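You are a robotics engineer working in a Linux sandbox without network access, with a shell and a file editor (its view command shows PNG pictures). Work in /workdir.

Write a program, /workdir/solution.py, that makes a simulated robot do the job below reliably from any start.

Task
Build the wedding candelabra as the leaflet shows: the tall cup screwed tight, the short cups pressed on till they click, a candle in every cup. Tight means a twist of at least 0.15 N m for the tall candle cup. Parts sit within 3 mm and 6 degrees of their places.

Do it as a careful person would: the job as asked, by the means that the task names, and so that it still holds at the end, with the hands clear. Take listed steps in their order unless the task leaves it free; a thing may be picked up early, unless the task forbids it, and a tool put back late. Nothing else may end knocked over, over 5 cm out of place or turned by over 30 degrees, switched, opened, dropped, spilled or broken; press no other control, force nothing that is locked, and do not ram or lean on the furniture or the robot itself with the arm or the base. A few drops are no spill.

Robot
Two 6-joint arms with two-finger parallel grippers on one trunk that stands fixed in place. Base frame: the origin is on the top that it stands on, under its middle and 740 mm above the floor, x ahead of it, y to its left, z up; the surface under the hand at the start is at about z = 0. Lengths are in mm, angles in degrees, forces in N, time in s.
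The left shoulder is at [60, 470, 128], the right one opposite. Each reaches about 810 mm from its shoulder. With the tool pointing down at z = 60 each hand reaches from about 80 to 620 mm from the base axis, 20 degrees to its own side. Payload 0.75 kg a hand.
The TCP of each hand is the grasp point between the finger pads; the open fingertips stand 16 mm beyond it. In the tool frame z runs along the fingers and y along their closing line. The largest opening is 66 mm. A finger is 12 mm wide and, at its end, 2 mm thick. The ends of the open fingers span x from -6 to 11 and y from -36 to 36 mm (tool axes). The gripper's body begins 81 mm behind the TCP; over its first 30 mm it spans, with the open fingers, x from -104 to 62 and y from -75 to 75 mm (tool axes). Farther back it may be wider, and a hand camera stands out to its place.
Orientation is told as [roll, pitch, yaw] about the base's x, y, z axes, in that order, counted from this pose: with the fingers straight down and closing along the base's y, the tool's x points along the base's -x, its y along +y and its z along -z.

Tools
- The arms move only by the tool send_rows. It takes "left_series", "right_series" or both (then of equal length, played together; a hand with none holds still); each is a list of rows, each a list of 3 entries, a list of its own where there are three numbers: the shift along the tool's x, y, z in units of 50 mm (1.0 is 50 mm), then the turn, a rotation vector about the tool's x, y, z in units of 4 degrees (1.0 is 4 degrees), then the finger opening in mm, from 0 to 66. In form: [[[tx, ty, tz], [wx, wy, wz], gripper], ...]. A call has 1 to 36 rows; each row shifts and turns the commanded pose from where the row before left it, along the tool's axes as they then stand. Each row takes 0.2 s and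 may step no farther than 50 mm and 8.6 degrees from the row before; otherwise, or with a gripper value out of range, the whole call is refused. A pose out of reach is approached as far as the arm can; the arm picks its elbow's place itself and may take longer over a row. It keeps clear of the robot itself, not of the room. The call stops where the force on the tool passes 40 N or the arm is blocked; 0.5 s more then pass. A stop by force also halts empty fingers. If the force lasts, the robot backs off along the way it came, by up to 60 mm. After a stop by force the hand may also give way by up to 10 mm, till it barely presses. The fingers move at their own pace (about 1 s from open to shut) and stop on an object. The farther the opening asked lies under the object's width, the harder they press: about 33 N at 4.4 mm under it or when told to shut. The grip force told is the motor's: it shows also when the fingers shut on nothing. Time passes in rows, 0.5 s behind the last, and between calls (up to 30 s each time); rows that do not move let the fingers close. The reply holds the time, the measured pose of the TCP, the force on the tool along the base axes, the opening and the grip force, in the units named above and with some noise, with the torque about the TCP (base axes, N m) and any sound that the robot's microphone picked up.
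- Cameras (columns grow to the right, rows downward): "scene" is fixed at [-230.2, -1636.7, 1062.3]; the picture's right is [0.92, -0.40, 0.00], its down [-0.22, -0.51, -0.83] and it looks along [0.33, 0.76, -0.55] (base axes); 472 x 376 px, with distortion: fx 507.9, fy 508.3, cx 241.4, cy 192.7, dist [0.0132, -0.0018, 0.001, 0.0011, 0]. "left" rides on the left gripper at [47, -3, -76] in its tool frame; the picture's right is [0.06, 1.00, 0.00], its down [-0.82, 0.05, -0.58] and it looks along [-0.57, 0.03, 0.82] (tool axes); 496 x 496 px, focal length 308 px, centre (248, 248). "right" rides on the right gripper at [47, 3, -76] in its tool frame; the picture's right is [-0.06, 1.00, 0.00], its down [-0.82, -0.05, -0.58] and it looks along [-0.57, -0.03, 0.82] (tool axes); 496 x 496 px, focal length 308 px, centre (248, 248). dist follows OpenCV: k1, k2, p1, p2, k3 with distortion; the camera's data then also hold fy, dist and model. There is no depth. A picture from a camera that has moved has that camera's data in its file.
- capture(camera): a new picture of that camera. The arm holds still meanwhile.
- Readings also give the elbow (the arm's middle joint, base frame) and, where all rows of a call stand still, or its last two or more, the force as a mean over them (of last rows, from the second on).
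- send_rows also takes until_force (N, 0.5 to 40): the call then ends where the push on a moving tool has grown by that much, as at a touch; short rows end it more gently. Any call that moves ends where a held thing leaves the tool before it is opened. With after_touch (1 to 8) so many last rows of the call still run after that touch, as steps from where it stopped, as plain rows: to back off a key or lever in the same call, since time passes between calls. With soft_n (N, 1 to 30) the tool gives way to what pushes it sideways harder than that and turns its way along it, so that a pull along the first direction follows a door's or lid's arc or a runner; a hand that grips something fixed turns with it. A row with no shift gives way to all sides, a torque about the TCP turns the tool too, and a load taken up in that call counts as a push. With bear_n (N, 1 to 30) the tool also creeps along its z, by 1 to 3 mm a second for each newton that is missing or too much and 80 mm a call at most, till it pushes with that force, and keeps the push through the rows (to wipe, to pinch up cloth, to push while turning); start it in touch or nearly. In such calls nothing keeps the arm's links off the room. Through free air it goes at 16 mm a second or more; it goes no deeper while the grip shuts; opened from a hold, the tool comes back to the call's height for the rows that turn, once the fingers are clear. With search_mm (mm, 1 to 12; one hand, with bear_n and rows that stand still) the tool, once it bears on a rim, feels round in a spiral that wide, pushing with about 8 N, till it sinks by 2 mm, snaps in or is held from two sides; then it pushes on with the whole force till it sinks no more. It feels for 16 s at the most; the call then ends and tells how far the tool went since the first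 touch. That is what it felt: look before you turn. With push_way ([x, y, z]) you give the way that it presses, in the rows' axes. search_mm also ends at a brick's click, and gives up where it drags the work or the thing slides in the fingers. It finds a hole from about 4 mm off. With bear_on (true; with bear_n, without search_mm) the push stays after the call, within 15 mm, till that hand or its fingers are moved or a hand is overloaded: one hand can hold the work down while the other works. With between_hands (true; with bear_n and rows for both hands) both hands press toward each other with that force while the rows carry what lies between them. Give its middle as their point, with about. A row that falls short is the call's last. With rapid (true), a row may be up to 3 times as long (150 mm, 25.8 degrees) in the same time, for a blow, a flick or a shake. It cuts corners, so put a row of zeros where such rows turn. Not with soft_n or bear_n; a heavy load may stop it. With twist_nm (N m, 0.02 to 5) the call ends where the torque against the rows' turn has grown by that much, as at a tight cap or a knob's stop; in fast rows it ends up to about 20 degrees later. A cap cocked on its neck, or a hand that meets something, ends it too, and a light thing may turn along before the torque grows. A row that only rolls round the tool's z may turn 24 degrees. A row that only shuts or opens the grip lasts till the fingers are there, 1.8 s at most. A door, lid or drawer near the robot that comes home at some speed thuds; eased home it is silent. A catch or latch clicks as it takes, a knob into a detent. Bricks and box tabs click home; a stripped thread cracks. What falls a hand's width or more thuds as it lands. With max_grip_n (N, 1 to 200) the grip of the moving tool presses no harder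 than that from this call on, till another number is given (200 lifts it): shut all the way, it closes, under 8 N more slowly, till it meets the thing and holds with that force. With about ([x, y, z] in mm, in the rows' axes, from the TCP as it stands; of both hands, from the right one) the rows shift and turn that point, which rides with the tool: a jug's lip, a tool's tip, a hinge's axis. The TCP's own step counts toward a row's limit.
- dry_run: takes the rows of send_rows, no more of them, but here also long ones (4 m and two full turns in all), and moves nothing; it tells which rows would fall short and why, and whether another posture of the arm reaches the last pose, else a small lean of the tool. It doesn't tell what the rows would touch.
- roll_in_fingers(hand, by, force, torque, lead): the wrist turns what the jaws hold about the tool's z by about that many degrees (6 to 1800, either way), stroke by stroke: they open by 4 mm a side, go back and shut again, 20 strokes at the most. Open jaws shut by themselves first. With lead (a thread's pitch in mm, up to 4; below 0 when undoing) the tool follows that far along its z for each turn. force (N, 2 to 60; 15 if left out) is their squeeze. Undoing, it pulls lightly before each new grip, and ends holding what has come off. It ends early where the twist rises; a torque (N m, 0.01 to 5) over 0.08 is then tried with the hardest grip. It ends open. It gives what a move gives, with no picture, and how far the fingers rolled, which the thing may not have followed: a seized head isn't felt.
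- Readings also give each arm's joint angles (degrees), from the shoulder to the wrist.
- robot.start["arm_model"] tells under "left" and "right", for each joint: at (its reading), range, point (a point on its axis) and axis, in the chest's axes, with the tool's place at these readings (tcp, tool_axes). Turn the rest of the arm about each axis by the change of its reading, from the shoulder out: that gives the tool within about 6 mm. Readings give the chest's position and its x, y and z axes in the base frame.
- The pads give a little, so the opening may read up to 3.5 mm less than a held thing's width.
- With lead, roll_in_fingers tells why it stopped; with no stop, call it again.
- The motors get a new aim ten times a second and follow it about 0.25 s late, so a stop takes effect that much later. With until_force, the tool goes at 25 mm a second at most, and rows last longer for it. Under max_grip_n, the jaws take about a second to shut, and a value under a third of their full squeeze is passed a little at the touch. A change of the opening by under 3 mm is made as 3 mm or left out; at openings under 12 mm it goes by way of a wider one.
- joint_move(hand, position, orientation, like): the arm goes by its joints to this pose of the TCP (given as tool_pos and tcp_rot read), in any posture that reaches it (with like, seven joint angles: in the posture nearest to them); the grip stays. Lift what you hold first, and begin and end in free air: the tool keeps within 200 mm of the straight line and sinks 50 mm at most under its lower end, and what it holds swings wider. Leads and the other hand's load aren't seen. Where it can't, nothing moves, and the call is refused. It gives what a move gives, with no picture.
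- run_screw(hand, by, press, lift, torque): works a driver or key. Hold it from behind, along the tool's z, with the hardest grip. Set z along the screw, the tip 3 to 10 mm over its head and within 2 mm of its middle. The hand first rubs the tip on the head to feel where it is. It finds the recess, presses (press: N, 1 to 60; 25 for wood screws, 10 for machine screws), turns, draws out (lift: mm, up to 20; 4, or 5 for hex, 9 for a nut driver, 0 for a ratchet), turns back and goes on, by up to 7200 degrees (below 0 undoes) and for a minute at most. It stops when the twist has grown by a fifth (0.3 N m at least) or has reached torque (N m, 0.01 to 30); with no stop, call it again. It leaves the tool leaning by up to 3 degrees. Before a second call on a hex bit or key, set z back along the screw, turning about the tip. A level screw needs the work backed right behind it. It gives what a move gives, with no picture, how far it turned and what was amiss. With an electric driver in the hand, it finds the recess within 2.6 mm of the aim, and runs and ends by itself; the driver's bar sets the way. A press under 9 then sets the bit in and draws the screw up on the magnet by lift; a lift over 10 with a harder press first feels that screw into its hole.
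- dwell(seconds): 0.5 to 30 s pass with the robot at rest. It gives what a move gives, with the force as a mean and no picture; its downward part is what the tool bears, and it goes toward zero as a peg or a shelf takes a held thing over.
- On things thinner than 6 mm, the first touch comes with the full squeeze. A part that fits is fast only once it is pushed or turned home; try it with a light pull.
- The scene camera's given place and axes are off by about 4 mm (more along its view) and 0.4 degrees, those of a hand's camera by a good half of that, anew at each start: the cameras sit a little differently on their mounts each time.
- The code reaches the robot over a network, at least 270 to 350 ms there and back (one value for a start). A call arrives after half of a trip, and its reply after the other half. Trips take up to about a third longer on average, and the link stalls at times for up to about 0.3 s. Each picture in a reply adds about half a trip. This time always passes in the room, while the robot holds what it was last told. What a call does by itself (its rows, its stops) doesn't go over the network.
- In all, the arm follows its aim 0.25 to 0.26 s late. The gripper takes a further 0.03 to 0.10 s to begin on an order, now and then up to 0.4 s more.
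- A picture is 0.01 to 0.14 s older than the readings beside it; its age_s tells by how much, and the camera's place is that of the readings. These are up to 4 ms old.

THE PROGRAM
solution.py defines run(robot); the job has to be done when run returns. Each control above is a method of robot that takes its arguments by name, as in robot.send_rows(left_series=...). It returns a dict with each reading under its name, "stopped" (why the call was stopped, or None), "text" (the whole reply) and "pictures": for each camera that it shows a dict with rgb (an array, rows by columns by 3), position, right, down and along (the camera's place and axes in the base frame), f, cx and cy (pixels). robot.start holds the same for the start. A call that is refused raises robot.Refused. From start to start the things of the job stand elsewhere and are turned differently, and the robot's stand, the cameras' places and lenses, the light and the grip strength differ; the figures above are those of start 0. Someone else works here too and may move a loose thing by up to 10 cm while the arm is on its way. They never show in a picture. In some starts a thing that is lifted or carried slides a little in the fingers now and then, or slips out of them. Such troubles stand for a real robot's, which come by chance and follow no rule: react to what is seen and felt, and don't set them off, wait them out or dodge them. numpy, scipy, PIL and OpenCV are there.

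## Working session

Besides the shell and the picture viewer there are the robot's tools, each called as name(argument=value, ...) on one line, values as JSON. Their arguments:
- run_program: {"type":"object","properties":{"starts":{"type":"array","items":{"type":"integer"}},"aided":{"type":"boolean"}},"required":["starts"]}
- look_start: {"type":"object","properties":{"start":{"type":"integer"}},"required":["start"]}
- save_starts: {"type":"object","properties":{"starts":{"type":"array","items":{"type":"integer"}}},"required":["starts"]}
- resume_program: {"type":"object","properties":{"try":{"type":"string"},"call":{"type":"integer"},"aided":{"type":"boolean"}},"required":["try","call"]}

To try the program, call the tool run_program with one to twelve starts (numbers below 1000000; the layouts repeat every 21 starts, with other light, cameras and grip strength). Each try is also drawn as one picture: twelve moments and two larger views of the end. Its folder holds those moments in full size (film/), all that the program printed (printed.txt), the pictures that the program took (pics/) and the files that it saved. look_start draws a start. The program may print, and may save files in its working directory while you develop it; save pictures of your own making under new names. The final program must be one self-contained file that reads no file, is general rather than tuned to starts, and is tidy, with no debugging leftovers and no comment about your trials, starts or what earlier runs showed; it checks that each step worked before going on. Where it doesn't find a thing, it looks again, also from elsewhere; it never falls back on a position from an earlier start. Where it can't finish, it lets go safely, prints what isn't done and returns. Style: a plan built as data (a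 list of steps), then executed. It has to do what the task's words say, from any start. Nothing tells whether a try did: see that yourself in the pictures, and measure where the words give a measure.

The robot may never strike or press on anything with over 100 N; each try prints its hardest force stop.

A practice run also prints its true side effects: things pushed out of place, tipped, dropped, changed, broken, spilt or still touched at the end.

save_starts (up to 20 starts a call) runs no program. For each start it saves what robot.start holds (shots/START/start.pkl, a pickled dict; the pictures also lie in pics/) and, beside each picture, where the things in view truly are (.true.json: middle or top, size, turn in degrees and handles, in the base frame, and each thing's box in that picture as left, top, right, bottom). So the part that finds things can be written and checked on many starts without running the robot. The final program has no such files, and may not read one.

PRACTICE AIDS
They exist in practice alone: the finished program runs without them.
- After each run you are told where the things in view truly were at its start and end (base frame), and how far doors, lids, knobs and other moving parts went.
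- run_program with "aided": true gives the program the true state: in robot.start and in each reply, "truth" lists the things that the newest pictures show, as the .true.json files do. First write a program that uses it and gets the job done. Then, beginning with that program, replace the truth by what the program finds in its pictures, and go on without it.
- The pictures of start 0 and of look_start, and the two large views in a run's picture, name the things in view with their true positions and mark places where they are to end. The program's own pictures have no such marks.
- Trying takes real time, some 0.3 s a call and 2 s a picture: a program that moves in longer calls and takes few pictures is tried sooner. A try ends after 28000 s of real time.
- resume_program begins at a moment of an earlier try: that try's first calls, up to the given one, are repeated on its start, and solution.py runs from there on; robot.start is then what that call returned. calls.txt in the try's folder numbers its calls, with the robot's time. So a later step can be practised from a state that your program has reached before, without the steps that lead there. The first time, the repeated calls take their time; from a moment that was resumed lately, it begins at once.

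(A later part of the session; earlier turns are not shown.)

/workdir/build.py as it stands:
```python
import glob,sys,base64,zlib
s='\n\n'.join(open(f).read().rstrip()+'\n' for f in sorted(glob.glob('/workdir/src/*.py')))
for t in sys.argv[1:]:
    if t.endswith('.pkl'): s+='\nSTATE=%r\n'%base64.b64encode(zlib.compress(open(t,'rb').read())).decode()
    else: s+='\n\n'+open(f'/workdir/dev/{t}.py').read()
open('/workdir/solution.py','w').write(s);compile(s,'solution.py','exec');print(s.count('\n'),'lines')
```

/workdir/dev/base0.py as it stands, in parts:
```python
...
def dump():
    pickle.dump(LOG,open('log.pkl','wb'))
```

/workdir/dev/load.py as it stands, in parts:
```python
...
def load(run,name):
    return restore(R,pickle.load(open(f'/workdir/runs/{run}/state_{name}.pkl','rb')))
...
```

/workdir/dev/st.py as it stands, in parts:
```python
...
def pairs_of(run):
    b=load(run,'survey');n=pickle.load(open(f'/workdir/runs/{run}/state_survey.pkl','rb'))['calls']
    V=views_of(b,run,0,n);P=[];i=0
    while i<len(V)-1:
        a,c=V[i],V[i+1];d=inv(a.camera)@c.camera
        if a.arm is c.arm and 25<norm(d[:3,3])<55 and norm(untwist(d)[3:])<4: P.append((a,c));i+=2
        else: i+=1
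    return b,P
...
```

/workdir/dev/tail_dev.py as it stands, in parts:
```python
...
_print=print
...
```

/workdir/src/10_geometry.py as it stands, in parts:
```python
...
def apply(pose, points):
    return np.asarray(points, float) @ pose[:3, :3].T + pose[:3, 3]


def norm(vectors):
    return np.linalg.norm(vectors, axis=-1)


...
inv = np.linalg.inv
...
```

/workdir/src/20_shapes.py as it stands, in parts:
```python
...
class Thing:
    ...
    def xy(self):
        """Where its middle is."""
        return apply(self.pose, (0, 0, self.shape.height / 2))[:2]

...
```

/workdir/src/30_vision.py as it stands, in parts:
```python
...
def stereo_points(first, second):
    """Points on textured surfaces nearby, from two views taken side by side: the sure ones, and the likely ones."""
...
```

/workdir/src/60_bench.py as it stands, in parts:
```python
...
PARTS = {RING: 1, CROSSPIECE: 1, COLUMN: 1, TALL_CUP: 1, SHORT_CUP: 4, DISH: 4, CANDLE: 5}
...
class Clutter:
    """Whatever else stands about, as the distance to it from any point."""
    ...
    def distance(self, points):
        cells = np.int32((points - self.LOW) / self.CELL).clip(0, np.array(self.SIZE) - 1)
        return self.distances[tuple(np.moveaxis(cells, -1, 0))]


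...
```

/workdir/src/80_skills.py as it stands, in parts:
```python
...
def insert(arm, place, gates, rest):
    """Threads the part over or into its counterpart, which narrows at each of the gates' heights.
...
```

View /workdir/view/strip.png

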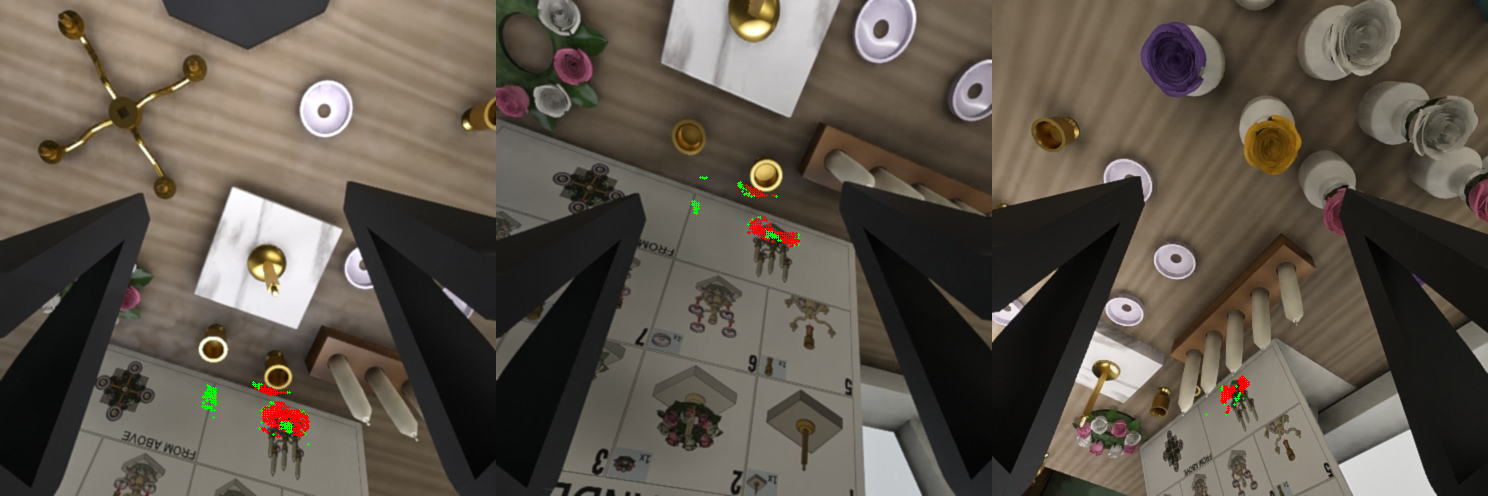

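```bash
cd /workdir && ls src dev | head -80 && cat dev/cup2.py && grep -n "class Clutter" -A95 src/60*
```

```text
dev:
SS.pkl
ana.py
base0.py
bench0.pkl
bench1.pkl
bench11.pkl
bench13.pkl
bench16.pkl
bench18.pkl
bench3.pkl
bias.py
bias2.py
body.py
c2.py
c3.py
c4.py
cal.py
cal0.pkl
cal1.pkl
cal11.pkl
cal13.pkl
cal16.pkl
cal18.pkl
cal3.pkl
candles.pkl
candles.py
case.py
clicks.py
closing.py
cup.py
cup2.py
det0.py
det1.py
det2.py
dig.py
drift.py
drift2.py
exp1.py
exp2.py
fing.py
fitk.py
fric.py
gfit.py
heldc.py
ins.py
inserts.py
kin0.py
lag.py
lag2.py
lay.py
load.py
m1.py
maps.py
maps2.py
obs.py
off.py
plan0.py
posy.py
prof.py
prof2.py
qual.py
raise.py
raw.py
rect.py
right.py
right2.py
ring.py
show.py
skew.py
skew2.py
skew3.py
slid.py
slid2.py
slides.py
st.py
st2.py
st3.py
st4.py
st5.py
import sys
sys.path.insert(0,'/workdir/dev'); from st import *
from load import _print
b=load('044_start105','1');n=pickle.load(open('/workdir/runs/044_start105/state_survey.pkl','rb'))['calls']
V=views_of(b,'043_start105',0,n+6);P=[];i=0
while i<len(V)-1:
    a,c=V[i],V[i+1];d=inv(a.camera)@c.camera
    if a.arm is c.arm and 25<norm(d[:3,3])<55 and norm(untwist(d)[3:])<4: P.append((a,c));i+=2
    else: i+=1
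s=load('044_start105','survey');b.clutter=clutter_in(P[:15],s.things);pickle.dump((b.clutter.points,[(p[0].arm.side,p[0].camera,stereo_points(*p)) for p in P[:15]]),open('/tmp/c105.pkl','wb'))
t=min(b.loose(SHORT_CUP),key=lambda t:norm(t.xy-(483,-268)));step=first_step_with(SHORT_CUP)
H=(b.clutter.distances<0).sum(2)*5;_print(len(P),t.xy);_print(H[(490+250)//5:(590+250)//5:2,(-330+900)//5:(-190+900)//5:2])
why(b,t,(10,20,-15))
bulk=[Thing(o.shape,b.seat(o)).bulk for o in PLAN[:12] if o not in b.mounted]
m=plan_relay(b,t,b.seat(step),step.entry,step.tilts,bulk[:1]);_print('relay',m and m.cost)
ims=[]
for k,p in enumerate(P[:15]):
    S=stereo_points(*p);K=[x[(abs(x[:,1]+270)<70)&(x[:,0]>495)&(x[:,0]<545)&(x[:,2]>20)] for x in S]
    if len(K[1])>15:
        _print(k,len(K[0]),len(K[1]));im=p[0].image[...,::-1].copy()
        for x,col in zip(K[::-1],((0,255,0),(0,0,255))):
            for u in p[0].project(x): cv2.circle(im,(int(u[0]),int(u[1])),1,col,-1)
        ims.append((len(K[1]),im))
ims.sort(key=lambda x:-x[0]);cv2.imwrite('/workdir/view/strip.png',np.hstack([i for _,i in ims[:3]]))
37:class Clutter:
38-    """Whatever else stands about, as the distance to it from any point."""
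39-    CELL, LOW, SIZE = 5.0, np.array([-250.0, -900.0, 0.0]), (210, 320, 80)
40-
41-    def __init__(self, points, things):
42-        for x, y, radius, top in np.vstack([thing.bulk for thing in things] + [ROBOT_BULK]):
43-            points = points[(norm(points[:, :2] - (x, y)) > radius + 14) | (points[:, 2] > top + 30)]
44-        cells = np.int32((points - self.LOW) / self.CELL)
45-        cells = cells[((cells >= (0, 0, 4)) & (cells < self.SIZE)).all(1)]
46-        filled = np.zeros(self.SIZE, bool)
47-        filled[tuple(cells.T)] = True
48-        labels, _ = ndimage.label(ndimage.binary_dilation(filled), np.ones((3, 3, 3)))
49-        filled &= (np.bincount(labels[filled], minlength=1) >= 35)[labels]
50-        self.points = self.LOW + (np.argwhere(filled) + 0.5) * self.CELL
51-        levels = np.arange(self.SIZE[2])
52-        filled = levels < ndimage.grey_closing((filled * (levels + 1)).max(2), 7)[..., None]
53-        filled[0, 0, 0] = True
54-        self.distances = np.float32(ndimage.distance_transform_edt(~filled) - 0.5) * self.CELL
55-
56-    def distance(self, points):
57-        cells = np.int32((points - self.LOW) / self.CELL).clip(0, np.array(self.SIZE) - 1)
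58-        return self.distances[tuple(np.moveaxis(cells, -1, 0))]
59-
60-
61-def clutter_in(pairs, things):
62-    """Sure points show where something stands; the likely ones over it add how high it reaches."""
63-    sure, likely = map(np.vstack, zip(*(stereo_points(*pair) for pair in pairs)))
64-    return Clutter(likely[Clutter(sure, things).distance(likely * (1, 1, 0)) < 10], things)
65-
66-
67-class Bench:
68-    """The arms, the things that they know of, and the ways between them."""
69-
70-    def __init__(self, robot):
71-        self.arms = {side: Arm(robot, side) for side in SHOULDER}
72-        self.things, self.lost, self.mounted = [], [], {}
73-        self.plinth = self.clutter = self.spots = None
74-
75-    @property
76-    def holder(self):
77-        return next((arm for arm in self.arms.values() if arm.held), None)
78-
79-    def built(self, shape):
80-        return next((thing for thing in self.things if thing.placed and thing.shape is shape), None)
81-
82-    def missing(self, shape):
83-        return PARTS[shape] - sum(thing.shape is shape for thing in self.things)
84-
85-    def seat(self, step):
86-        """Where a step's part belongs; once the crosspiece is on, that is reckoned from it."""
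87-        cross = self.built(CROSSPIECE)
88-        return (squared(cross.pose, self.plinth.pose) if cross else self.plinth.pose) @ step.seat
89-
90-    def lose(self, thing):
91-        self.things.remove(thing)
92-        self.lost.append(thing)
93-        self.mounted = {step: other for step, other in self.mounted.items() if other is not thing}
94-
95-    def loose(self, shape):
96-        """The parts of a kind that stand ready on the table."""
97-        return [thing for thing in self.things if thing.shape is shape and not thing.placed and not thing.lies]
98-
99-    def standing(self, *left_out):
100-        held = [arm.held for arm in self.arms.values()]
101-        return [thing for thing in self.things if thing not in held and thing not in left_out]
102-
103-    def beside(self, place, *left_out):
104-        """The standing things, except the round ones stacked right under a place."""
105-        return [thing for thing in self.standing(*left_out)
106-                if thing.shape.period or not thing.placed or norm(thing.xy - place[:2, 3]) > 12]
107-
108-    # ---- room
109-
110-    def room(self, arm, poses, gap, things, carried=None, bulk=()):
111-        """For each tool pose, how far the hand, the forearm and what is carried stay from everything."""
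112-        balls = hand_balls(gap)
113-        if carried:
114-            points = apply(carried.pose, carried.shape.underside)
115-            balls = np.vstack([balls, np.c_[points, np.zeros(len(points))]])
116-        centres = np.einsum("nij,mj->nmi", poses[:, :3, :3], balls[:, :3]) + poses[:, None, :3, 3]
117-        waist, shoulder = np.degrees(inverse(arm.side, poses).T[:2])
118-        elbow = (turn("z", waist) @ turn("y", shoulder))[:, :3, :3] @ (ELBOW_OFFSET, 0, UPPER_ARM) + SHOULDER[arm.side]
119-        wrist = poses[:, :3, 3] - HAND * poses[:, :3, 2]
120-        forearm = wrist[:, None] + (elbow - wrist)[:, None] * np.array([0.15, 0.3, 0.45, 0.6])[:, None]
121-        centres, radii = np.hstack([centres, forearm]), np.r_[balls[:, 3], [32] * 4]
122-        x, y, z = np.moveaxis(centres, -1, 0)
123-        room = z + 16 * (np.arange(len(radii)) < 24)
124-        if self.clutter:
125-            room = np.minimum(room, self.clutter.distance(centres))
126-        for u, v, radius, top in np.vstack([thing.bulk for thing in things] + [ROBOT_BULK] + list(bulk)):
127-            room = np.minimum(room, np.hypot(np.maximum(np.hypot(x - u, y - v) - radius, 0), np.maximum(z - top, 0)))
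128-        return (room - radii).min(1)
129-
130-    def free_spots(self, shape, wanted, bulk=(), most=10):
131-        """Bare places on the table for a part, the roomiest ones near the wanted point first."""
132-        taken = np.vstack([thing.bulk for thing in self.standing()] + [ROBOT_BULK] + list(bulk))
```

```bash
cd /workdir && sed -n 1,36p src/60* && cat dev/st.py && cat dev/st5.py && cat dev/st7.py && grep -n "def stereo_points" -A45 src/30*
```

```text
# ---------------------------------------------------------------- what stands on the table

PARTS = {RING: 1, CROSSPIECE: 1, COLUMN: 1, TALL_CUP: 1, SHORT_CUP: 4, DISH: 4, CANDLE: 5}
ROBOT_BULK = [(*at[:2], radius, top) for at in SHOULDER.values() for radius, top in ((105, 22), (62, 160))]
ROBOT_BULK += [(0, 0, 52, 62), (0, 0, 38, 105), (0, 0, 32, 600)]
# azimuth and radius about the shoulder, and tilt: from there the cameras see the whole work place
STATIONS = {"right": [(-75, 250, -20), (-25, 250, -20), (25, 250, -20), (70, 250, -20), (75, 400, -5), (50, 420, -5),
                      (25, 420, -5), (0, 400, -5), (-30, 400, -5)],
            "left": [(-30, 300, -10), (-55, 300, -15), (-78, 300, -10), (-75, 440, -5), (-55, 440, -5), (-35, 440, -5)]}
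PARKED = {"right": (-20, 300, 280, 0, 0, 0), "left": (10, 300, 280, 0, 0, 0)}
# yaw, tilt, distance and roll of views round a point
NEAR_ORBIT = [(0, 0, 290, 0), (45, 0, 300, 0), (80, 10, 290, 0), (40, 30, 350, 0), (0, 35, 390, 0), (-40, 30, 350, 0),
              (-80, 10, 290, 0), (-45, -10, 290, 0), (0, -20, 280, 0), (0, 5, 320, 20), (0, 5, 320, -20)]
OVERVIEW = [(20, 20, 300, 0), (-20, 20, 300, 0), (0, 35, 320, 0)]
FAR_ORBIT = [(0, 35, 430, 0), (20, 40, 470, 0), (-20, 40, 470, 0), (0, 48, 580, 0), (15, 45, 560, 0), (-15, 45, 560, 0)]


def hand_balls(gap):
    """Balls (x, y, z, radius) in the tool frame that together fill the hand; the fingers' ends come first."""
    balls = []
    for z in (15, 8, 0, -10, -20, -32, -45, -58):
        radius = min(1 + (16 - z) / 4, 11)
        for x in np.linspace(-2 - 0.37 * (16 - z) + radius, 9 + 0.18 * (16 - z) - radius, 3):
            balls += [(x, sign * (gap / 2 + radius), z, radius) for sign in (-1, 1)]
    balls += [(x, y, -96, 15) for x in (-22, 0, 22) for y in range(-60, 61, 20)]
    balls += [(x, y, -96, 15) for x in (-45, -67, -89) for y in (-20, 0, 20)]
    balls += [(52, y, -84, 22) for y in (-10, 10)]
    return np.array(balls + [(0, 0, z, 42) for z in (-130, -165, -200)])


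def looking_at(side, point, yaw, tilt, distance, roll):
    azimuth = polar(side, shift(*point))[0]
    return (shift(*point) @ tool_axes(azimuth + yaw, tilt) @ turn("x", roll)
            @ shift(0.23 * distance - 47, 0, 76 - 0.973 * distance))


import sys
sys.path.insert(0,'/workdir/dev'); from load import *
from load import _print
def pairs_of(run):
    b=load(run,'survey');n=pickle.load(open(f'/workdir/runs/{run}/state_survey.pkl','rb'))['calls']
    V=views_of(b,run,0,n);P=[];i=0
    while i<len(V)-1:
        a,c=V[i],V[i+1];d=inv(a.camera)@c.camera
        if a.arm is c.arm and 25<norm(d[:3,3])<55 and norm(untwist(d)[3:])<4: P.append((a,c));i+=2
        else: i+=1
    return b,P
def volume(first,second,colour=False,win=5,reg=2):
    def grey(view):
        if colour: return view.image.astype(np.float32)[::2,::2] if colour==1 else cv2.resize(view.image.astype(np.float32),None,fx=.5,fy=.5,interpolation=cv2.INTER_AREA)
        return cv2.cvtColor(view.image, cv2.COLOR_RGB2GRAY).astype(np.float32)[::2, ::2][...,None]
    def mean(image): return cv2.blur(image,(win,win)).reshape(image.shape)
    a, b = grey(first), grey(second)
    lens = np.array([[first.focal / 2, 0, first.centre[0] / 2], [0, first.focal / 2, first.centre[1] / 2], [0, 0, 1]])
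    step = inv(second.camera) @ first.camera
    ma=mean(a);spread_a = (mean(a * a) - ma ** 2).mean(2)
    nearness = np.linspace(1 / 1500, 1 / 100, 110)
    match = np.zeros((len(nearness),) + a.shape[:2], np.float32)
    for layer, near in zip(match, nearness):
        plane = lens @ (step[:3, :3] + np.outer(step[:3, 3], [0, 0, near])) @ inv(lens)
        warped, clear = (cv2.warpPerspective(image, plane, a.shape[:2], flags=cv2.INTER_LINEAR | cv2.WARP_INVERSE_MAP) for image in (b, second.clear[::2, ::2].astype(np.float32)))
        warped=warped.reshape(a.shape);mw=mean(warped)
        layer[:] = ((mean(a * warped) - ma * mw).mean(2) * (mean(clear) > 0.99) / np.sqrt((spread_a + reg) * ((mean(warped * warped) - mw ** 2).mean(2) + reg)))
    best, index = match.max(0), match.argmax(0)
    rival = np.where(abs(np.arange(len(nearness))[:, None, None] - index) > 3, match, -1).max(0)
    rows,columns=np.indices(best.shape);rays=np.stack([columns,rows,0*rows+1],-1)@inv(lens).T
    pts=apply(first.camera,(rays/nearness[index][...,None]).reshape(-1,3)).reshape(rays.shape)
    return best,rival,index,mean(first.clear[::2, ::2].astype(np.float32)) > 0.99,pts,1/nearness[index]
def pick(vol,th=.88,gap=.12,speck=25):
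    best,rival,index,clear,pts,depth=vol
    labels=np.where((best>th)&(best-rival>gap)&clear,index+9,0).astype(np.int16);cv2.filterSpeckles(labels,0,speck,2)
    return (labels>0)&(depth>130)
if __name__=='__main__':
    b,P=pairs_of(sys.argv[1]);L=[p for p in P if p[0].arm.side=='left'];_print(len(P),len(L));rows=[]
    def hz(v,m): 
        im=cv2.applyColorMap(np.uint8(np.clip(v[4][...,2]*1.6+10,0,255)),cv2.COLORMAP_JET);im[~m]=0;return im
    for p in L[:2]:
        v=volume(*p);w=volume(*p,colour=2);x=volume(*p,colour=2,win=7)
        rows.append(np.hstack([p[0].image[::2,::2,::-1],p[1].image[::2,::2,::-1],hz(v,pick(v)),hz(v,pick(v,.7,.05)),hz(w,pick(w)),hz(x,pick(x,.75,.1))]))
    cv2.imwrite('/workdir/view/strip.png',cv2.resize(np.vstack(rows),None,fx=1.1,fy=1.1))
import sys
sys.path.insert(0,'/workdir/dev'); from st import *
from load import _print
from multiprocessing import Pool
cv2.setNumThreads(1)
runs=[d.split('/')[-2] for d in sorted(glob.glob('/workdir/runs/03[457]_start*/state_survey.pkl')+glob.glob('/workdir/runs/040_start*/state_survey.pkl'))]
def one(r):
    b,P=pairs_of(r);t0=time.process_time();old=b.clutter;new=clutter_in(P[:15],b.things);cpu=time.process_time()-t0;out=[];worst=0
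    pickle.dump(new.points,open(f'/tmp/s5_{r}.pkl','wb'))
    for t in b.things:
        if t.shape not in PARTS: continue
        res=[]
        for D in(old,new):
            b.clutter=D;best=(np.inf,)
            for a in b.arms.values():
                for g,c in grips_on(t,TILTS[t.shape]+BACKWARD):
                    k=taking_costs(b,a,t,g,())+c;i=k.argmin()
                    if k[i]<best[0]: best=(k[i],a,t.pose@spins_of(t.shape)[i]@g)
            rooms=[]
            for E in(old,new):
                b.clutter=E;rooms.append(b.room(best[1],best[2][None],opening_for(t.shape),[])[0] if len(best)>1 else np.nan)
            res.append((best[0],*rooms))
        if res[1][0]-res[0][0]>1.5 or res[0][2]<min(res[0][1]-1,-2): out.append(f'{r[9:]} L{int(r.split("start")[1])%21} {t.shape.name} {t.xy.round()} old cost %.1f room %.0f/%.0f | new cost %.1f room %.0f/%.0f'%(*res[0],*res[1]))
    return out,cpu
with Pool(2) as p:
    R=p.map(one,runs)
for o,_ in R:
    for l in o: _print(l)
_print('cpu',max(c for _,c in R))
import sys
sys.path.insert(0,'/workdir/dev'); from st import *
from load import _print
from multiprocessing import Pool
cv2.setNumThreads(1)
runs=[d.split('/')[-2] for d in sorted(glob.glob('/workdir/runs/03[457]_start*/state_survey.pkl')+glob.glob('/workdir/runs/040_start*/state_survey.pkl'))]
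def one(r):
    b,P=pairs_of(r);f=f'/tmp/s7_{r}.pkl'
    if not os.path.exists(f):
        S=[[],[]]
        for p in P[:15]:
            for s,q in zip(S,stereo_points(*p)):
                q=q[q[:,2]>15];s.append(np.float32(np.c_[q,apply(inv(p[0].camera),q)[:,2]]))
        pickle.dump([np.vstack(s) for s in S],open(f,'wb'))
    sure,likely=map(np.float64,pickle.load(open(f,'rb')));p=likely[likely[:,3]<500]
    p=p[(p[:,2]>105)&(p[:,2]<135)&(p[:,0]>190)&(p[:,0]<540)&(p[:,1]>max(c.xy[1] for c in b.loose(CANDLE))+45)]
    ys=np.arange(0,400,2.);y0=ys[np.argmax([((abs(p[:,1]-y)<20).sum()+.8*(abs(p[:,1]-y-100)<20).sum())*((p[:,1]<y-35).mean()<.1) for y in ys])]
    p=p[abs(p[:,1]-y0)<30];xs=np.arange(150,270,2.);x0=xs[np.argmax([sum((abs(p[:,0]-x-92*k)<20).sum()**.5 for k in range(4)) for x in xs])]
    V={'old':b.clutter}
    for far in(1500,650,550,480):
        s,l=sure[sure[:,3]<far,:3],likely[likely[:,3]<far,:3];V[far]=Clutter(l[Clutter(s,b.things).distance(l*(1,1,0))<10],b.things)
    X,Y=np.meshgrid(np.arange(210)*5-247.5,np.arange(320)*5-897.5,indexing='ij')
    o=V[1500].points;leaf=o[(o[:,0]>x0+290)&(o[:,0]<x0+460)&(o[:,1]<y0-130)&(o[:,1]>y0-750)&(o[:,2]>50)&(o[:,2]<230)]
    work=(Y<y0-45)&(X<x0+270)&(X>0)&(Y>-800);out={}
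    for k,c in V.items():
        H=(c.distances<0).sum(2)*5
        out[k]=(c.distance(np.array([(x0+92*i,y0-12,120.) for i in range(4)])),(H[work]>0).sum(),H[work].max(),(c.distance(leaf)>12).mean())
    return r,x0,y0,out
with Pool(2) as p: R=p.map(one,runs)
for k in R[0][3]:
    d=np.concatenate([r[3][k][0] for r in R]);_print(k,'tops miss p90/max',np.percentile(d,[90,100]),'>10:',(d>10).sum(),'leaflet missed mean/max %.3f %.3f'%(np.mean([r[3][k][3] for r in R]),max(r[3][k][3] for r in R)),'false',[(r[0][9:],int(r[3][k][1]),int(r[3][k][2])) for r in R if r[3][k][1]>3])
262:def stereo_points(first, second):
263-    """Points on textured surfaces nearby, from two views taken side by side: the sure ones, and the likely ones."""
264-    def halved(image):
265-        return cv2.resize(np.float32(image), None, fx=0.5, fy=0.5, interpolation=cv2.INTER_AREA)
266-
267-    def mean(image):
268-        return cv2.blur(image, (7, 7))
269-
270-    def covariance(a, b):
271-        return (mean(a * b) - mean(a) * mean(b)).mean(2)
272-
273-    def points_where(good):
274-        labels = np.where(good, index + 9, 0).astype(np.int16)
275-        cv2.filterSpeckles(labels, 0, 25, 2)
276-        rows, columns = np.nonzero(labels)
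277-        rays = np.c_[columns, rows, np.ones(len(rows))] @ inv(lens).T
278-        points = rays / nearness[index[rows, columns], None]
279-        return apply(first.camera, points[(points[:, 2] > 130) & (points[:, 2] < 600)])
280-
281-    a, b, b_clear = halved(first.image), halved(second.image), halved(second.clear)
282-    lens = np.array([[first.focal / 2, 0, first.centre[0] / 2], [0, first.focal / 2, first.centre[1] / 2], [0, 0, 1]])
283-    step = inv(second.camera) @ first.camera
284-    spread_a = covariance(a, a) + 2
285-    nearness = np.linspace(1 / 1500, 1 / 100, 110)
286-    match = np.zeros((len(nearness),) + b_clear.shape, np.float32)
287-    for layer, near in zip(match, nearness):
288-        plane = lens @ (step[:3, :3] + np.outer(step[:3, 3], [0, 0, near])) @ inv(lens)
289-        warped, clear = (cv2.warpPerspective(image, plane, layer.shape, flags=cv2.INTER_LINEAR | cv2.WARP_INVERSE_MAP)
290-                         for image in (b, b_clear))
291-        layer[:] = covariance(a, warped) * (mean(clear) > 0.99) / np.sqrt(spread_a * (covariance(warped, warped) + 2))
292-    best, index = match.max(0), match.argmax(0)
293-    rival = np.where(abs(np.arange(len(nearness))[:, None, None] - index) > 3, match, -1).max(0)
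294-    distinct = (best - rival > 0.11) & (mean(halved(first.clear)) > 0.99)
295-    return points_where(distinct & (best > 0.94)), points_where(distinct & (best > 0.75))
```

```bash
cd /workdir && sed -n 130,330p src/60*
```

```text
    def free_spots(self, shape, wanted, bulk=(), most=10):
        """Bare places on the table for a part, the roomiest ones near the wanted point first."""
        taken = np.vstack([thing.bulk for thing in self.standing()] + [ROBOT_BULK] + list(bulk))
        room = np.minimum((norm(self.spots[:, None] - taken[:, :2]) - taken[:, 2]).min(1),
                          self.clutter.distance(np.c_[self.spots, np.full(len(self.spots), 10.0)]))
        room -= max(np.hypot(x, y) + radius for x, y, radius, _ in shape.bulk)
        merit = np.where(room > 5, np.minimum(room, 60) - 0.15 * norm(self.spots - wanted), -np.inf)
        for _ in range(most):
            if merit.max() > -np.inf:
                spot = self.spots[merit.argmax()]
                merit[norm(self.spots - spot) < 30] = -np.inf
                yield shift(*spot)

    def route(self, arm, start, goal, gap, things, carried, least):
        """Corners (polar values) of a way with room to spare: up, in, round the shoulder, out and down."""
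        def way_up(values, height, radius):
            """Straight up as far as the arm reaches, along the edge of its reach to the height, in to the radius."""
            upward = np.linspace(values, np.r_[values[:2], max(values[2], height), values[3:]], 40)
            inward = np.linspace(upward[-1], np.r_[values[0], 300, upward[-1, 2:]], 40)
            up = upward[max(np.argmin(np.r_[arm.reaches(from_polar(arm.side, upward)), False]) - 1, 0)]
            top = inward[arm.reaches(from_polar(arm.side, inward)).argmax()]
            return [up, top, np.r_[top[0], np.clip(top[1], 170, radius), top[2:]]]

        start, end = polar(arm.side, start), polar(arm.side, goal)
        best_room, best = least, None
        ways = sorted(product([0] + list(range(100, 401, 40)), (900, 480, 400, 320)),
                      key=lambda way: max(way[0], start[2], end[2]) + max(max(start[1], end[1]) - way[1], 0))
        for way in ways:
            corners = way_up(start, *way) + way_up(end, *way)[::-1]
            poses = np.vstack([sweep(arm.side, a, b, 14) for a, b in zip(corners, corners[1:])])
            if (arm.reaches(poses) | (norm(poses[:, :3, 3] - goal[:3, 3]) < 1)).all():
                room = self.room(arm, poses, gap, things, carried).min()
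                if room > best_room:
                    best_room, best = room, [start] + corners + [end]
                if room > 22:
                    break
        return best

    def travel(self, arm, goal):
        for other in self.arms.values():
            if other is not arm:
                self.park(other)
        self.go(arm, goal)

    def park(self, arm):
        parked = from_polar(arm.side, PARKED[arm.side])
        if norm(arm.goal[:3, 3] - parked[:3, 3]) > 150:
            self.go(arm, parked)

    def go(self, arm, goal):
        corners = self.route(arm, arm.goal, goal, max(arm.gap, arm.opening), self.standing(), arm.held, least=1)
        if corners is None:
            raise Trouble(f"the {arm.side} arm finds no clear way")
        legs = [sweep(arm.side, a, b, 26 if arm.held else 33, eased=True) for a, b in zip(corners, corners[1:])
                if norm(b - a) > 0.01]
        arm.lag = arm.lag / 2
        arm.follow(np.vstack(legs + [goal[None]]))

    def views_from(self, arm, poses, most=None):
        views = []
        for pose in poses:
            if len(views) != most and arm.reaches(pose) and self.room(arm, pose[None], OPEN, self.standing())[0] > 30:
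                self.travel(arm, pose)
                views.append(arm.look())
        return views

    # ---- finding things

    def pairs(self, arm, turned):
        """Two views side by side from each of the arm's stations."""
        stations = [from_polar(arm.side, (azimuth + turned, radius, 265, 0, tilt, 0))
                    for azimuth, radius, tilt in STATIONS[arm.side]]
        pairs = [self.views_from(arm, [station @ shift(y=-20), station @ shift(y=20)]) for station in stations]
        return [pair for pair in pairs if len(pair) == 2]

    def orbit(self, arm, point, views, lowest=200, most=None):
        poses = [looking_at(arm.side, point, *view) for view in views]
        return self.views_from(arm, [pose for pose in poses if pose[2, 3] > lowest], most)

    def survey(self, turned):
        """Calibrates the arms, and finds the plinth, the parts and what else is in the way."""
        right, left = self.arms["right"], self.arms["left"]
        for arm in (right, left):
            arm.errors = np.zeros_like(arm.errors)
            arm.anchor()
        pairs = self.pairs(right, turned)
        found = [spot for view, _ in pairs for spot in Mosaic([view], TABLE_LOW, TABLE_HIGH).spot(SLAB, 1, least=0.45)]
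        if not found:
            raise Trouble("the plinth is not to be seen")
        plinth = Thing(SLAB, squared(best_of(found)[0], np.eye(4)), placed=True)
        views = self.orbit(right, np.r_[plinth.xy, PLINTH_TOP], NEAR_ORBIT)
        left_pairs = self.pairs(left, turned)
        views += self.orbit(left, np.r_[plinth.xy, PLINTH_TOP], FAR_ORBIT)
        dishes = Mosaic([view for view, _ in left_pairs], (60, -100), (400, 260)).spot(DISH, 3, least=0.6)
        for pose, _ in sorted(dishes, key=lambda spot: norm(spot[0][:2, 3] - (200, 200)))[:1]:
            views += self.orbit(left, pose[:3, 3] + (0, 0, 35), NEAR_ORBIT, lowest=225)
        pairs += left_pairs
        views += [view for pair in pairs for view in pair]
        calibrate(views, plinth)
        for arm in self.arms.values():
            arm.goal = arm.true_pose(arm.aim)
        self.plinth, self.things = plinth, [plinth]
        mosaic = Mosaic(views, TABLE_LOW, TABLE_HIGH)
        self.add_parts(mosaic, fallen=False)
        candles = np.array([candle.xy for candle in self.loose(CANDLE)])
        if len(candles) > 1:
            x, y = np.linalg.svd(candles - candles.mean(0))[2][0]
            self.things.append(Thing(RACK, shift(*candles.mean(0)) @ turn("z", np.degrees(np.arctan2(y, x)))))
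        self.clutter = clutter_in(pairs, self.things)
        wood = ndimage.uniform_filter(mosaic.layer("wood", 0.0), 25)
        spots = mosaic.grid[::8, ::8][wood[::8, ::8] > 0.6]
        self.spots = spots[(abs(spots - (300, plinth.xy[1] / 2 - 100)) < (190, 330)).all(1)]
        self.search()

    def resight_stand(self):
        """Measures anew how the plinth stands, with all that is on it."""
        def move_to(pose):
            motion = pose @ inv(self.plinth.pose)
            for thing in self.things:
                if thing.placed:
                    thing.pose = motion @ thing.pose

        def refit(thing):
            return fit(thing.shape, thing.pose, views, (3, 3, 0, 0, 0, 3), self.standing(thing))

        known, marker = self.plinth.pose, self.built(RING) or self.plinth
        views = self.orbit(self.arms["right"], np.r_[self.plinth.xy, 80], OVERVIEW)
        found = [refit(self.plinth)]
        for pose, _ in Mosaic(views, marker.xy - 220, marker.xy + 220).spot(marker.shape, 1, marker.pose[2, 3]):
            move_to(squared(pose, known))
            found.append(refit(self.plinth))
        pose, quality = best_of(found)
        move_to(pose if quality > 0.35 else known)
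        cross = self.built(CROSSPIECE)
        if cross:
            pose, quality = refit(cross)
            cross.pose = pose if quality > 0.45 else cross.pose

    def search(self):
        """Looks for missing parts: round the places where they were last seen, then all over the table."""
        def look_round_at(xy):
            arm = self.arms["left" if xy[1] > 30 else "right"]
            views = self.orbit(arm, np.r_[xy, 10], NEAR_ORBIT[:9:2] + NEAR_ORBIT[1:9:2] + FAR_ORBIT, most=5)
            self.add_parts(Mosaic(views, xy - 190, xy + 190))

        known = list(self.things)
        while self.lost:
            look_round_at(self.lost.pop().xy)
        if any(map(self.missing, PARTS)):
            pairs = [pair for arm in self.arms.values() for pair in self.pairs(arm, turned=-10)]
            for thing in self.add_parts(Mosaic([view for pair in pairs for view in pair], TABLE_LOW, TABLE_HIGH))[:4]:
                if self.missing(thing.shape):
                    look_round_at(thing.xy)
        self.clutter = Clutter(self.clutter.points, [thing for thing in self.things if thing not in known])

    def is_vacant(self, xy, radius, in_rack):
        """Whether no known thing takes up this place on the table. Only slim bulk is true to its thing."""
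        taken = np.vstack([thing.bulk for thing in self.standing()
                           if thing.pose[2, 3] < 80 and not (in_rack and thing.shape is RACK)])
        return (norm(taken[:, :2] - xy) - taken[:, 2] > np.where(taken[:, 2] < 28, radius, -5)).all()

    def add_parts(self, mosaic, fallen=True):
        """Adds the missing parts that the views show; returns those that leave doubt, the likeliest first."""
        doubtful = []
        for shape in filter(self.missing, PARTS):
            found = [identify(shape, guess, lying, mosaic.views, self.standing())
                     for lying in {False, fallen and shape in SLENDER} for guess in mosaic.guesses(shape, lying)
                     if self.is_vacant(guess[:2, 3], 0, guess[2, 3] > 0)]
            for thing, quality in sorted(found, key=lambda result: -result[1]):
                radius, in_rack = (0, False) if thing.lies else (0.37 * shape.width, thing.pose[2, 3] > RACK_FLOOR / 2)
                if thing.shape is shape and self.missing(shape) and self.is_vacant(thing.xy, radius, in_rack):
                    if quality > (0.45 if shape is RING else 0.6):
                        self.things.append(thing)
                    elif quality > 0.35:
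                        doubtful.append((thing, quality))
        return [thing for thing, _ in sorted(doubtful, key=lambda result: -result[1])]
```

```bash
cd /workdir && ls /tmp/s7_* | wc -l && cat > dev/st8.py <<'E'
import sys
sys.path.insert(0,'/workdir/dev'); from st import *
from load import _print
from multiprocessing import Pool
import inspect
cv2.setNumThreads(1)
runs=[d.split('/')[-2] for d in sorted(glob.glob('/workdir/runs/03[457]_start*/state_survey.pkl')+glob.glob('/workdir/runs/04[024]_start*/state_survey.pkl'))]
def make(points,things,margin):
    for t in things:
        if t.shape in PARTS:
            for x,y,radius,top in t.bulk: points=points[(norm(points[:,:2]-(x,y))>radius+margin)|(points[:,2]>top+30)]
    return Clutter(points,things)
def one(r):
    f=f'/tmp/s7_{r}.pkl'
    if not os.path.exists(f):
        b,P=pairs_of(r);S=[[],[]]
        for p in P[:15]:
            for s,q in zip(S,stereo_points(*p)):
                q=q[q[:,2]>15];s.append(np.float32(np.c_[q,apply(inv(p[0].camera),q)[:,2]]))
        pickle.dump([np.vstack(s) for s in S],open(f,'wb'))
    b=load(r,'survey')
    sure,likely=map(np.float64,pickle.load(open(f,'rb')));s,l=sure[sure[:,3]<600,:3],likely[likely[:,3]<600,:3]
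    M={m:make(l[make(s,b.things,m).distance(l*(1,1,0))<10],b.things,m) for m in (14,20,26)}
    out=[]
    for t in b.things:
        if t.shape not in PARTS: continue
        d=[M[m].distance(np.r_[t.xy,15.][None])[0]-t.shape.width/2 for m in M]
        if d[0]<28: out.append(f'{r[:3]} {r[9:]} L{int(r.split("start")[1])%21} {t.shape.name} {t.xy.round()} gap '+' '.join('%.0f'%x for x in d))
    return out
with Pool(2) as p: R=p.map(one,runs)
for o in R:
    for l in o: _print(l)
E
time python3 dev/st8.py 2>&1 | tail -70
```

```text
37
034 43 L1 drip dish [585.0 131.0] gap 6 6 6
034 44 L2 short cup [ 486.0 -146.0] gap 11 17 21
035 49 L7 candle [437.0  11.0] gap 27 27 27
035 50 L8 short cup [284.0 134.0] gap 21 21 27
035 51 L9 candle [417.0  33.0] gap 23 23 30
035 55 L13 short cup [ 479.0 -198.0] gap 11 21 27
037 64 L1 drip dish [585.0 131.0] gap 6 6 6
037 66 L3 drip dish [547.0  99.0] gap 20 20 21
037 69 L6 drip dish [200.0 122.0] gap 24 24 24
037 71 L8 short cup [283.0 134.0] gap 20 27 27
042 102 L18 tall cup [ 435.0 -122.0] gap 23 23 23
042 106 L1 drip dish [584.0 131.0] gap 6 6 6
042 108 L3 drip dish [547.0  98.0] gap 26 26 26
042 98 L14 short cup [ 474.0 -194.0] gap 14 25 27
044 105 L0 short cup [ 478.0 -269.0] gap 27 27 27
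real	2m42.956s
user	4m57.139s
sys	0m21.485s
```

```bash
cd /workdir && python3 - <<'E'
import sys
sys.path.insert(0,'/workdir/dev'); from sub import *
sub('60','''            points = points[(norm(points[:, :2] - (x, y)) > radius + 14) | (points[:, 2] > top + 30)]
''','''            blur = np.where(points[:, 2] < 50, 26, 14)
            points = points[(norm(points[:, :2] - (x, y)) > radius + blur) | (points[:, 2] > top + 30)]
''')
E
python3 build.py tail_dev tail_all && time python3 dev/cup2.py 2>&1 | tail -30
```

```text
2037 lines
15 [ 478.1 -268.5]
[[  0   0   0   0   0   0   0   0   0   0   0   0   0   0]
 [  0   0   0   0   0   0   0   0   0   0   0   0   0   0]
 [  0   0   0   0   0   0   0   0   0   0   0   0   0   0]
 [  0   0   0   0   0   0   0   0  25  25  25  25  25  30]
 [  0   0   0   0   0   0   0  40  40  40  40  35  35  30]
 [  0   0   0   0   0   0  50  60  55  55  55  55  55  35]
 [ 70   0   0   0   0   0  90  80  80  70  70  70  65  60]
 [ 95  95  95  95  95 100  95  90  85  80  80  80  80  95]
 [100 100 105 110 100 100 100 100 100 100 100  95  95  95]
 [110 110 120 115 115 115 120 120 110 110 110 110 115 125]]
right tilt 10 -112:9/9 -103:9/9 -93:9/9 -83:8/8 -73:9/9 -63:13/13 -52:14/16 -41:7/7 -29:1/1 -17:-1/-1 -5:-2/-2 7:-5/-5 19:-8/-8 31:-8/-8 42:-8/-8 53:-2/-2 64:-6/-6 75:-17/-17 85:-22/-22 94:-18/-18 104:-22/-22 113:-16/-16
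right tilt 20 -111:1/19 -102:5/18 -94:8/18 -85:12/18 -75:13/19 -64:14/16 -52:11/11 -38:9/9 -23:5/5 -7:-0/-0 10:-3/-3 25:-8/-8 40:-12/-12 54:-15/-15 65:-15/-15 76:-12/-12 86:-17/-17 95:-22/-22 103:-22/-22 112:-22/-22
right tilt -15 -109:-11/-11 -99:-15/-15 -89:-15/-15 -80:-15/-15 -71:-15/-15 -63:-15/-15 -54:-11/-11 -46:-14/-14 -38:-14/-14 -29:-12/-12 -21:-8/-8 -12:-18/-3 -4:-18/-2 5:-18/3 13:-18/11 22:-18/16 30:-18/19 38:-18/16 47:-18/15 55:-18/14 64:-10/15 72:-5/17 81:4/15 90:8/14 100:13/15 111:14/17
relay 2.1808927238753184
2 267 398
5 5 47
6 161 234
7 26 32
12 6 22
13 75 89
real	0m26.996s
user	0m26.142s
sys	0m0.979s
```

```bash
cd /workdir && cat src/90* | head -330
```

```text
# ---------------------------------------------------------------- the steps

@dataclass(eq=False)
class Step:
    name: str
    shape: Shape
    seat: np.ndarray            # where the part belongs, in the plinth's frame
    guides: list                # (shape, height) of what it is aimed at, the coarser one first
    gates: tuple                # the heights above its seat at which the way in narrows
    rest: float = 2.5           # how far above its seat it may come to rest, before it is fastened
    tilts: tuple = None         # the tilts at which it may be held, if not all will do
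    prepare: Callable = None
    secure: Callable = None     # what is done to it before it is let go
    fasten: Callable = None     # and after that

    @property
    def entry(self):
        return self.gates[0]


def first_step_with(shape):
    return next(step for step in PLAN if step.shape is shape)


def relay(bench, move):
    take(bench, move)
    set_down(bench, move.arm, move.place)


def stand_up(bench, thing):
    """Sets a part that has fallen over on its foot again, if a hand can get at it."""
    for _ in range(2):
        move = thing.lies and plan_righting(bench, thing)
        if move:
            relay(bench, move)


def make_room(bench):
    """Moves aside the parts that the hands could not take any more once the candelabra's arms are on."""
    for thing in [thing for shape in (TALL_CUP, SHORT_CUP, DISH, CANDLE) for thing in bench.loose(shape)]:
        shape, step = thing.shape, first_step_with(thing.shape)
        last = max(i for i, other in enumerate(PLAN) if other.shape is (SHORT_CUP if shape is CANDLE else shape))
        bulk = [Thing(other.shape, bench.seat(other)).bulk for other in PLAN[:last + 1] if other not in bench.mounted]
        costs = [taking_costs(bench, arm, thing, grip, bulk).min() + cost
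                 for arm in bench.arms.values() for grip, cost in grips_on(thing, step.tilts or TILTS[shape])]
        if min(costs) > (8 if shape is CANDLE else 4):
            move = plan_relay(bench, thing, bench.seat(step), step.entry, step.tilts, bulk[:1])
            if move:
                relay(bench, move)


def clear_round(bench, thing):
    """Moves away a close neighbour of a part that no hand can get at."""
    neighbours = [other for shape in PARTS for other in bench.loose(shape) if 0 < norm(other.xy - thing.xy) < 150]
    for other in sorted(neighbours, key=lambda other: norm(other.xy - thing.xy)):
        step = first_step_with(other.shape)
        move = plan_relay(bench, other, bench.seat(step), step.entry, step.tilts, [(*thing.xy, 110, 0)])
        if move:
            return relay(bench, move)


def fetch(bench, step):
    """Takes up a part for the step; one that is badly placed for it is first brought to a better spot."""
    def direct(things):
        return cheapest(plan_move(bench, thing, bench.seat(step), step.entry, SHOULDER, step.tilts) for thing in things)

    for thing in bench.standing():
        stand_up(bench, thing)
    left = [thing for thing in bench.things if thing.shape is step.shape and not thing.placed]
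    if not left:
        raise Trouble(f"no {step.shape.name} is to be seen")
    things = bench.loose(step.shape)
    move = direct(things)
    if move is None or move.cost > 6:
        detour = cheapest(plan_relay(bench, thing, bench.seat(step), step.entry, step.tilts) for thing in things[:2])
        if detour and (move is None or detour.cost + 3 < move.cost):
            relay(bench, detour)
            move = direct([detour.thing])
    if move is None:
        clear_round(bench, left[0])
        bench.lose(left[0])
        raise Trouble(f"no hand can bring a {step.shape.name} to its place")
    take(bench, move)


def put_in(bench, arm, step):
    thing = arm.held
    place = sight_seat(bench, arm, step)
    for other in bench.arms.values():
        other.clicked = False
    insert(arm, place, step.gates, step.rest)
    pose = shift(z=max(height_over(arm, place) - 1, 0)) @ place
    if step.secure:
        step.secure(arm)
    bench.mounted[step], thing.placed = thing, True
    let_go(arm, place if arm.clicked else pose)


def confirm(bench, thing):
    """Looks whether a part stands in its place: from where the nearer hand is, and failing that from above."""
    arm = min(bench.arms.values(), key=lambda arm: norm(arm.pose[:2, 3] - thing.xy))
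    for look in (lambda: [arm.look()], lambda: bench.orbit(bench.arms["right"], np.r_[thing.xy, 110], OVERVIEW)):
        spread = (1.2, 1.2, 1.2, 0, 0, 2 * bool(thing.shape.period))
        pose, quality = fit(thing.shape, thing.pose, look(), spread, bench.standing(thing))
        if quality > 0.4:
            thing.pose = pose
            return
    bench.lose(thing)
    raise Trouble(f"the {thing.shape.name} is not seen in its place")


def mount(bench, step):
    """Does what is left to do of a step."""
    if step not in bench.mounted:
        if not bench.holder:
            if step.prepare:
                step.prepare(bench)
            fetch(bench, step)
        put_in(bench, bench.holder, step)
    confirm(bench, bench.mounted[step])
    if step.fasten:
        step.fasten(bench, bench.mounted[step])
        confirm(bench, bench.mounted[step])


def back_off(bench):
    """After trouble: notes whether a part has left the fingers, and lifts the hands."""
    for arm in bench.arms.values():
        if arm.held:
            arm.set_fingers(0)
            if arm.gap < 10:
                arm.held.pose = arm.pose
                bench.lose(arm.held)
                arm.held = None
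        elif arm.opening < 10 < arm.gap:
            arm.set_fingers(arm.gap + 9)
        arm.goal = arm.pose
        rise(arm, max(230 - arm.goal[2, 3], 0))


def look_round(bench):
    """Surveys the work place; failing that, from other stations."""
    for turned in (0, -8, 8):
        try:
            return bench.survey(turned)
        except Trouble as trouble:
            print(f"looking round: {trouble}")
    raise Trouble("the work place cannot be made out")


def carry_out(bench, step):
    """Tries a step till it is done. A part that is still held gets one more try before all is looked at anew."""
    for attempt in range(7):
        try:
            if attempt:
                back_off(bench)
                if not (attempt % 2 and bench.holder and bench.holder.held.shape is step.shape):
                    if bench.holder:
                        put_aside(bench, bench.holder)
                    bench.resight_stand()
                    bench.search()
            return mount(bench, step)
        except Trouble as trouble:
            print(f"{step.name}: {trouble}")
    raise Trouble(f"the {step.name} cannot be put in its place")


# ---------------------------------------------------------------- the plan

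HUB = POST_TOP - 14
ARMS = {name: shift(*ARM_ENDS[i]) for name, i in (("far", 0), ("left", 1), ("right", 3), ("near", 2))}
CUPS = [(name, end, SHORT_CUP, HUB + STEP_TOP) for name, end in ARMS.items()]
CUPS.insert(2, ("middle", shift(), TALL_CUP, POST_TOP))
PLAN = [
    Step("rose ring", RING, shift(z=PLINTH_TOP), [(POST, 0)], (STUD_TOP - PLINTH_TOP, 8)),
    Step("column", COLUMN, shift(z=DOME_TOP), [(POST, 0)], (STUD_TOP - DOME_TOP, POST_TOP - DOME_TOP), rest=5),
    Step("crosspiece", CROSSPIECE, shift(z=HUB), [(COLUMN, DOME_TOP), (POST, 0)], (STUD_TOP - HUB, POST_TOP - HUB),
         prepare=make_room),
    Step("tall cup", TALL_CUP, shift(z=POST_TOP), [(CROSSPIECE, HUB)], (STUD_TOP - POST_TOP,), rest=10, tilts=(0,),
         prepare=Bench.resight_stand, secure=start_thread, fasten=screw_tight),
    *[Step(f"{name} drip dish", DISH, end @ shift(z=HUB + PAN_TOP), [(ARM_END, HUB)],
           (PIN_TOP - PAN_TOP, STEP_TOP - PAN_TOP), prepare=Bench.resight_stand if name == "far" else None)
      for name, end in ARMS.items()],
    *[Step(f"{name} short cup", SHORT_CUP, end @ shift(z=HUB + STEP_TOP), [(DISH, HUB + PAN_TOP), (ARM_END, HUB)],
           (PIN_TOP - STEP_TOP,), rest=7, tilts=(10, 0, 20), secure=push_down, fasten=press_home)
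      for name, end in ARMS.items()],
    *[Step(f"{name} candle", CANDLE, end @ shift(z=z + cup.height - 22), [(cup, z)], (22,), rest=6)
      for name, end, cup, z in CUPS],
]


def run(robot):
    bench, steps = Bench(robot), list(PLAN)
    try:
        look_round(bench)
        while steps:
            carry_out(bench, steps[0])
            steps.pop(0)
    except Trouble as trouble:
        print(f"Giving up: {trouble}. Not done: {', '.join(step.name for step in steps)}.")
        with suppress(Trouble):
            back_off(bench)
            if bench.holder:
                put_aside(bench, bench.holder)
    for arm in bench.arms.values():
        with suppress(Trouble):
            bench.park(arm)
```

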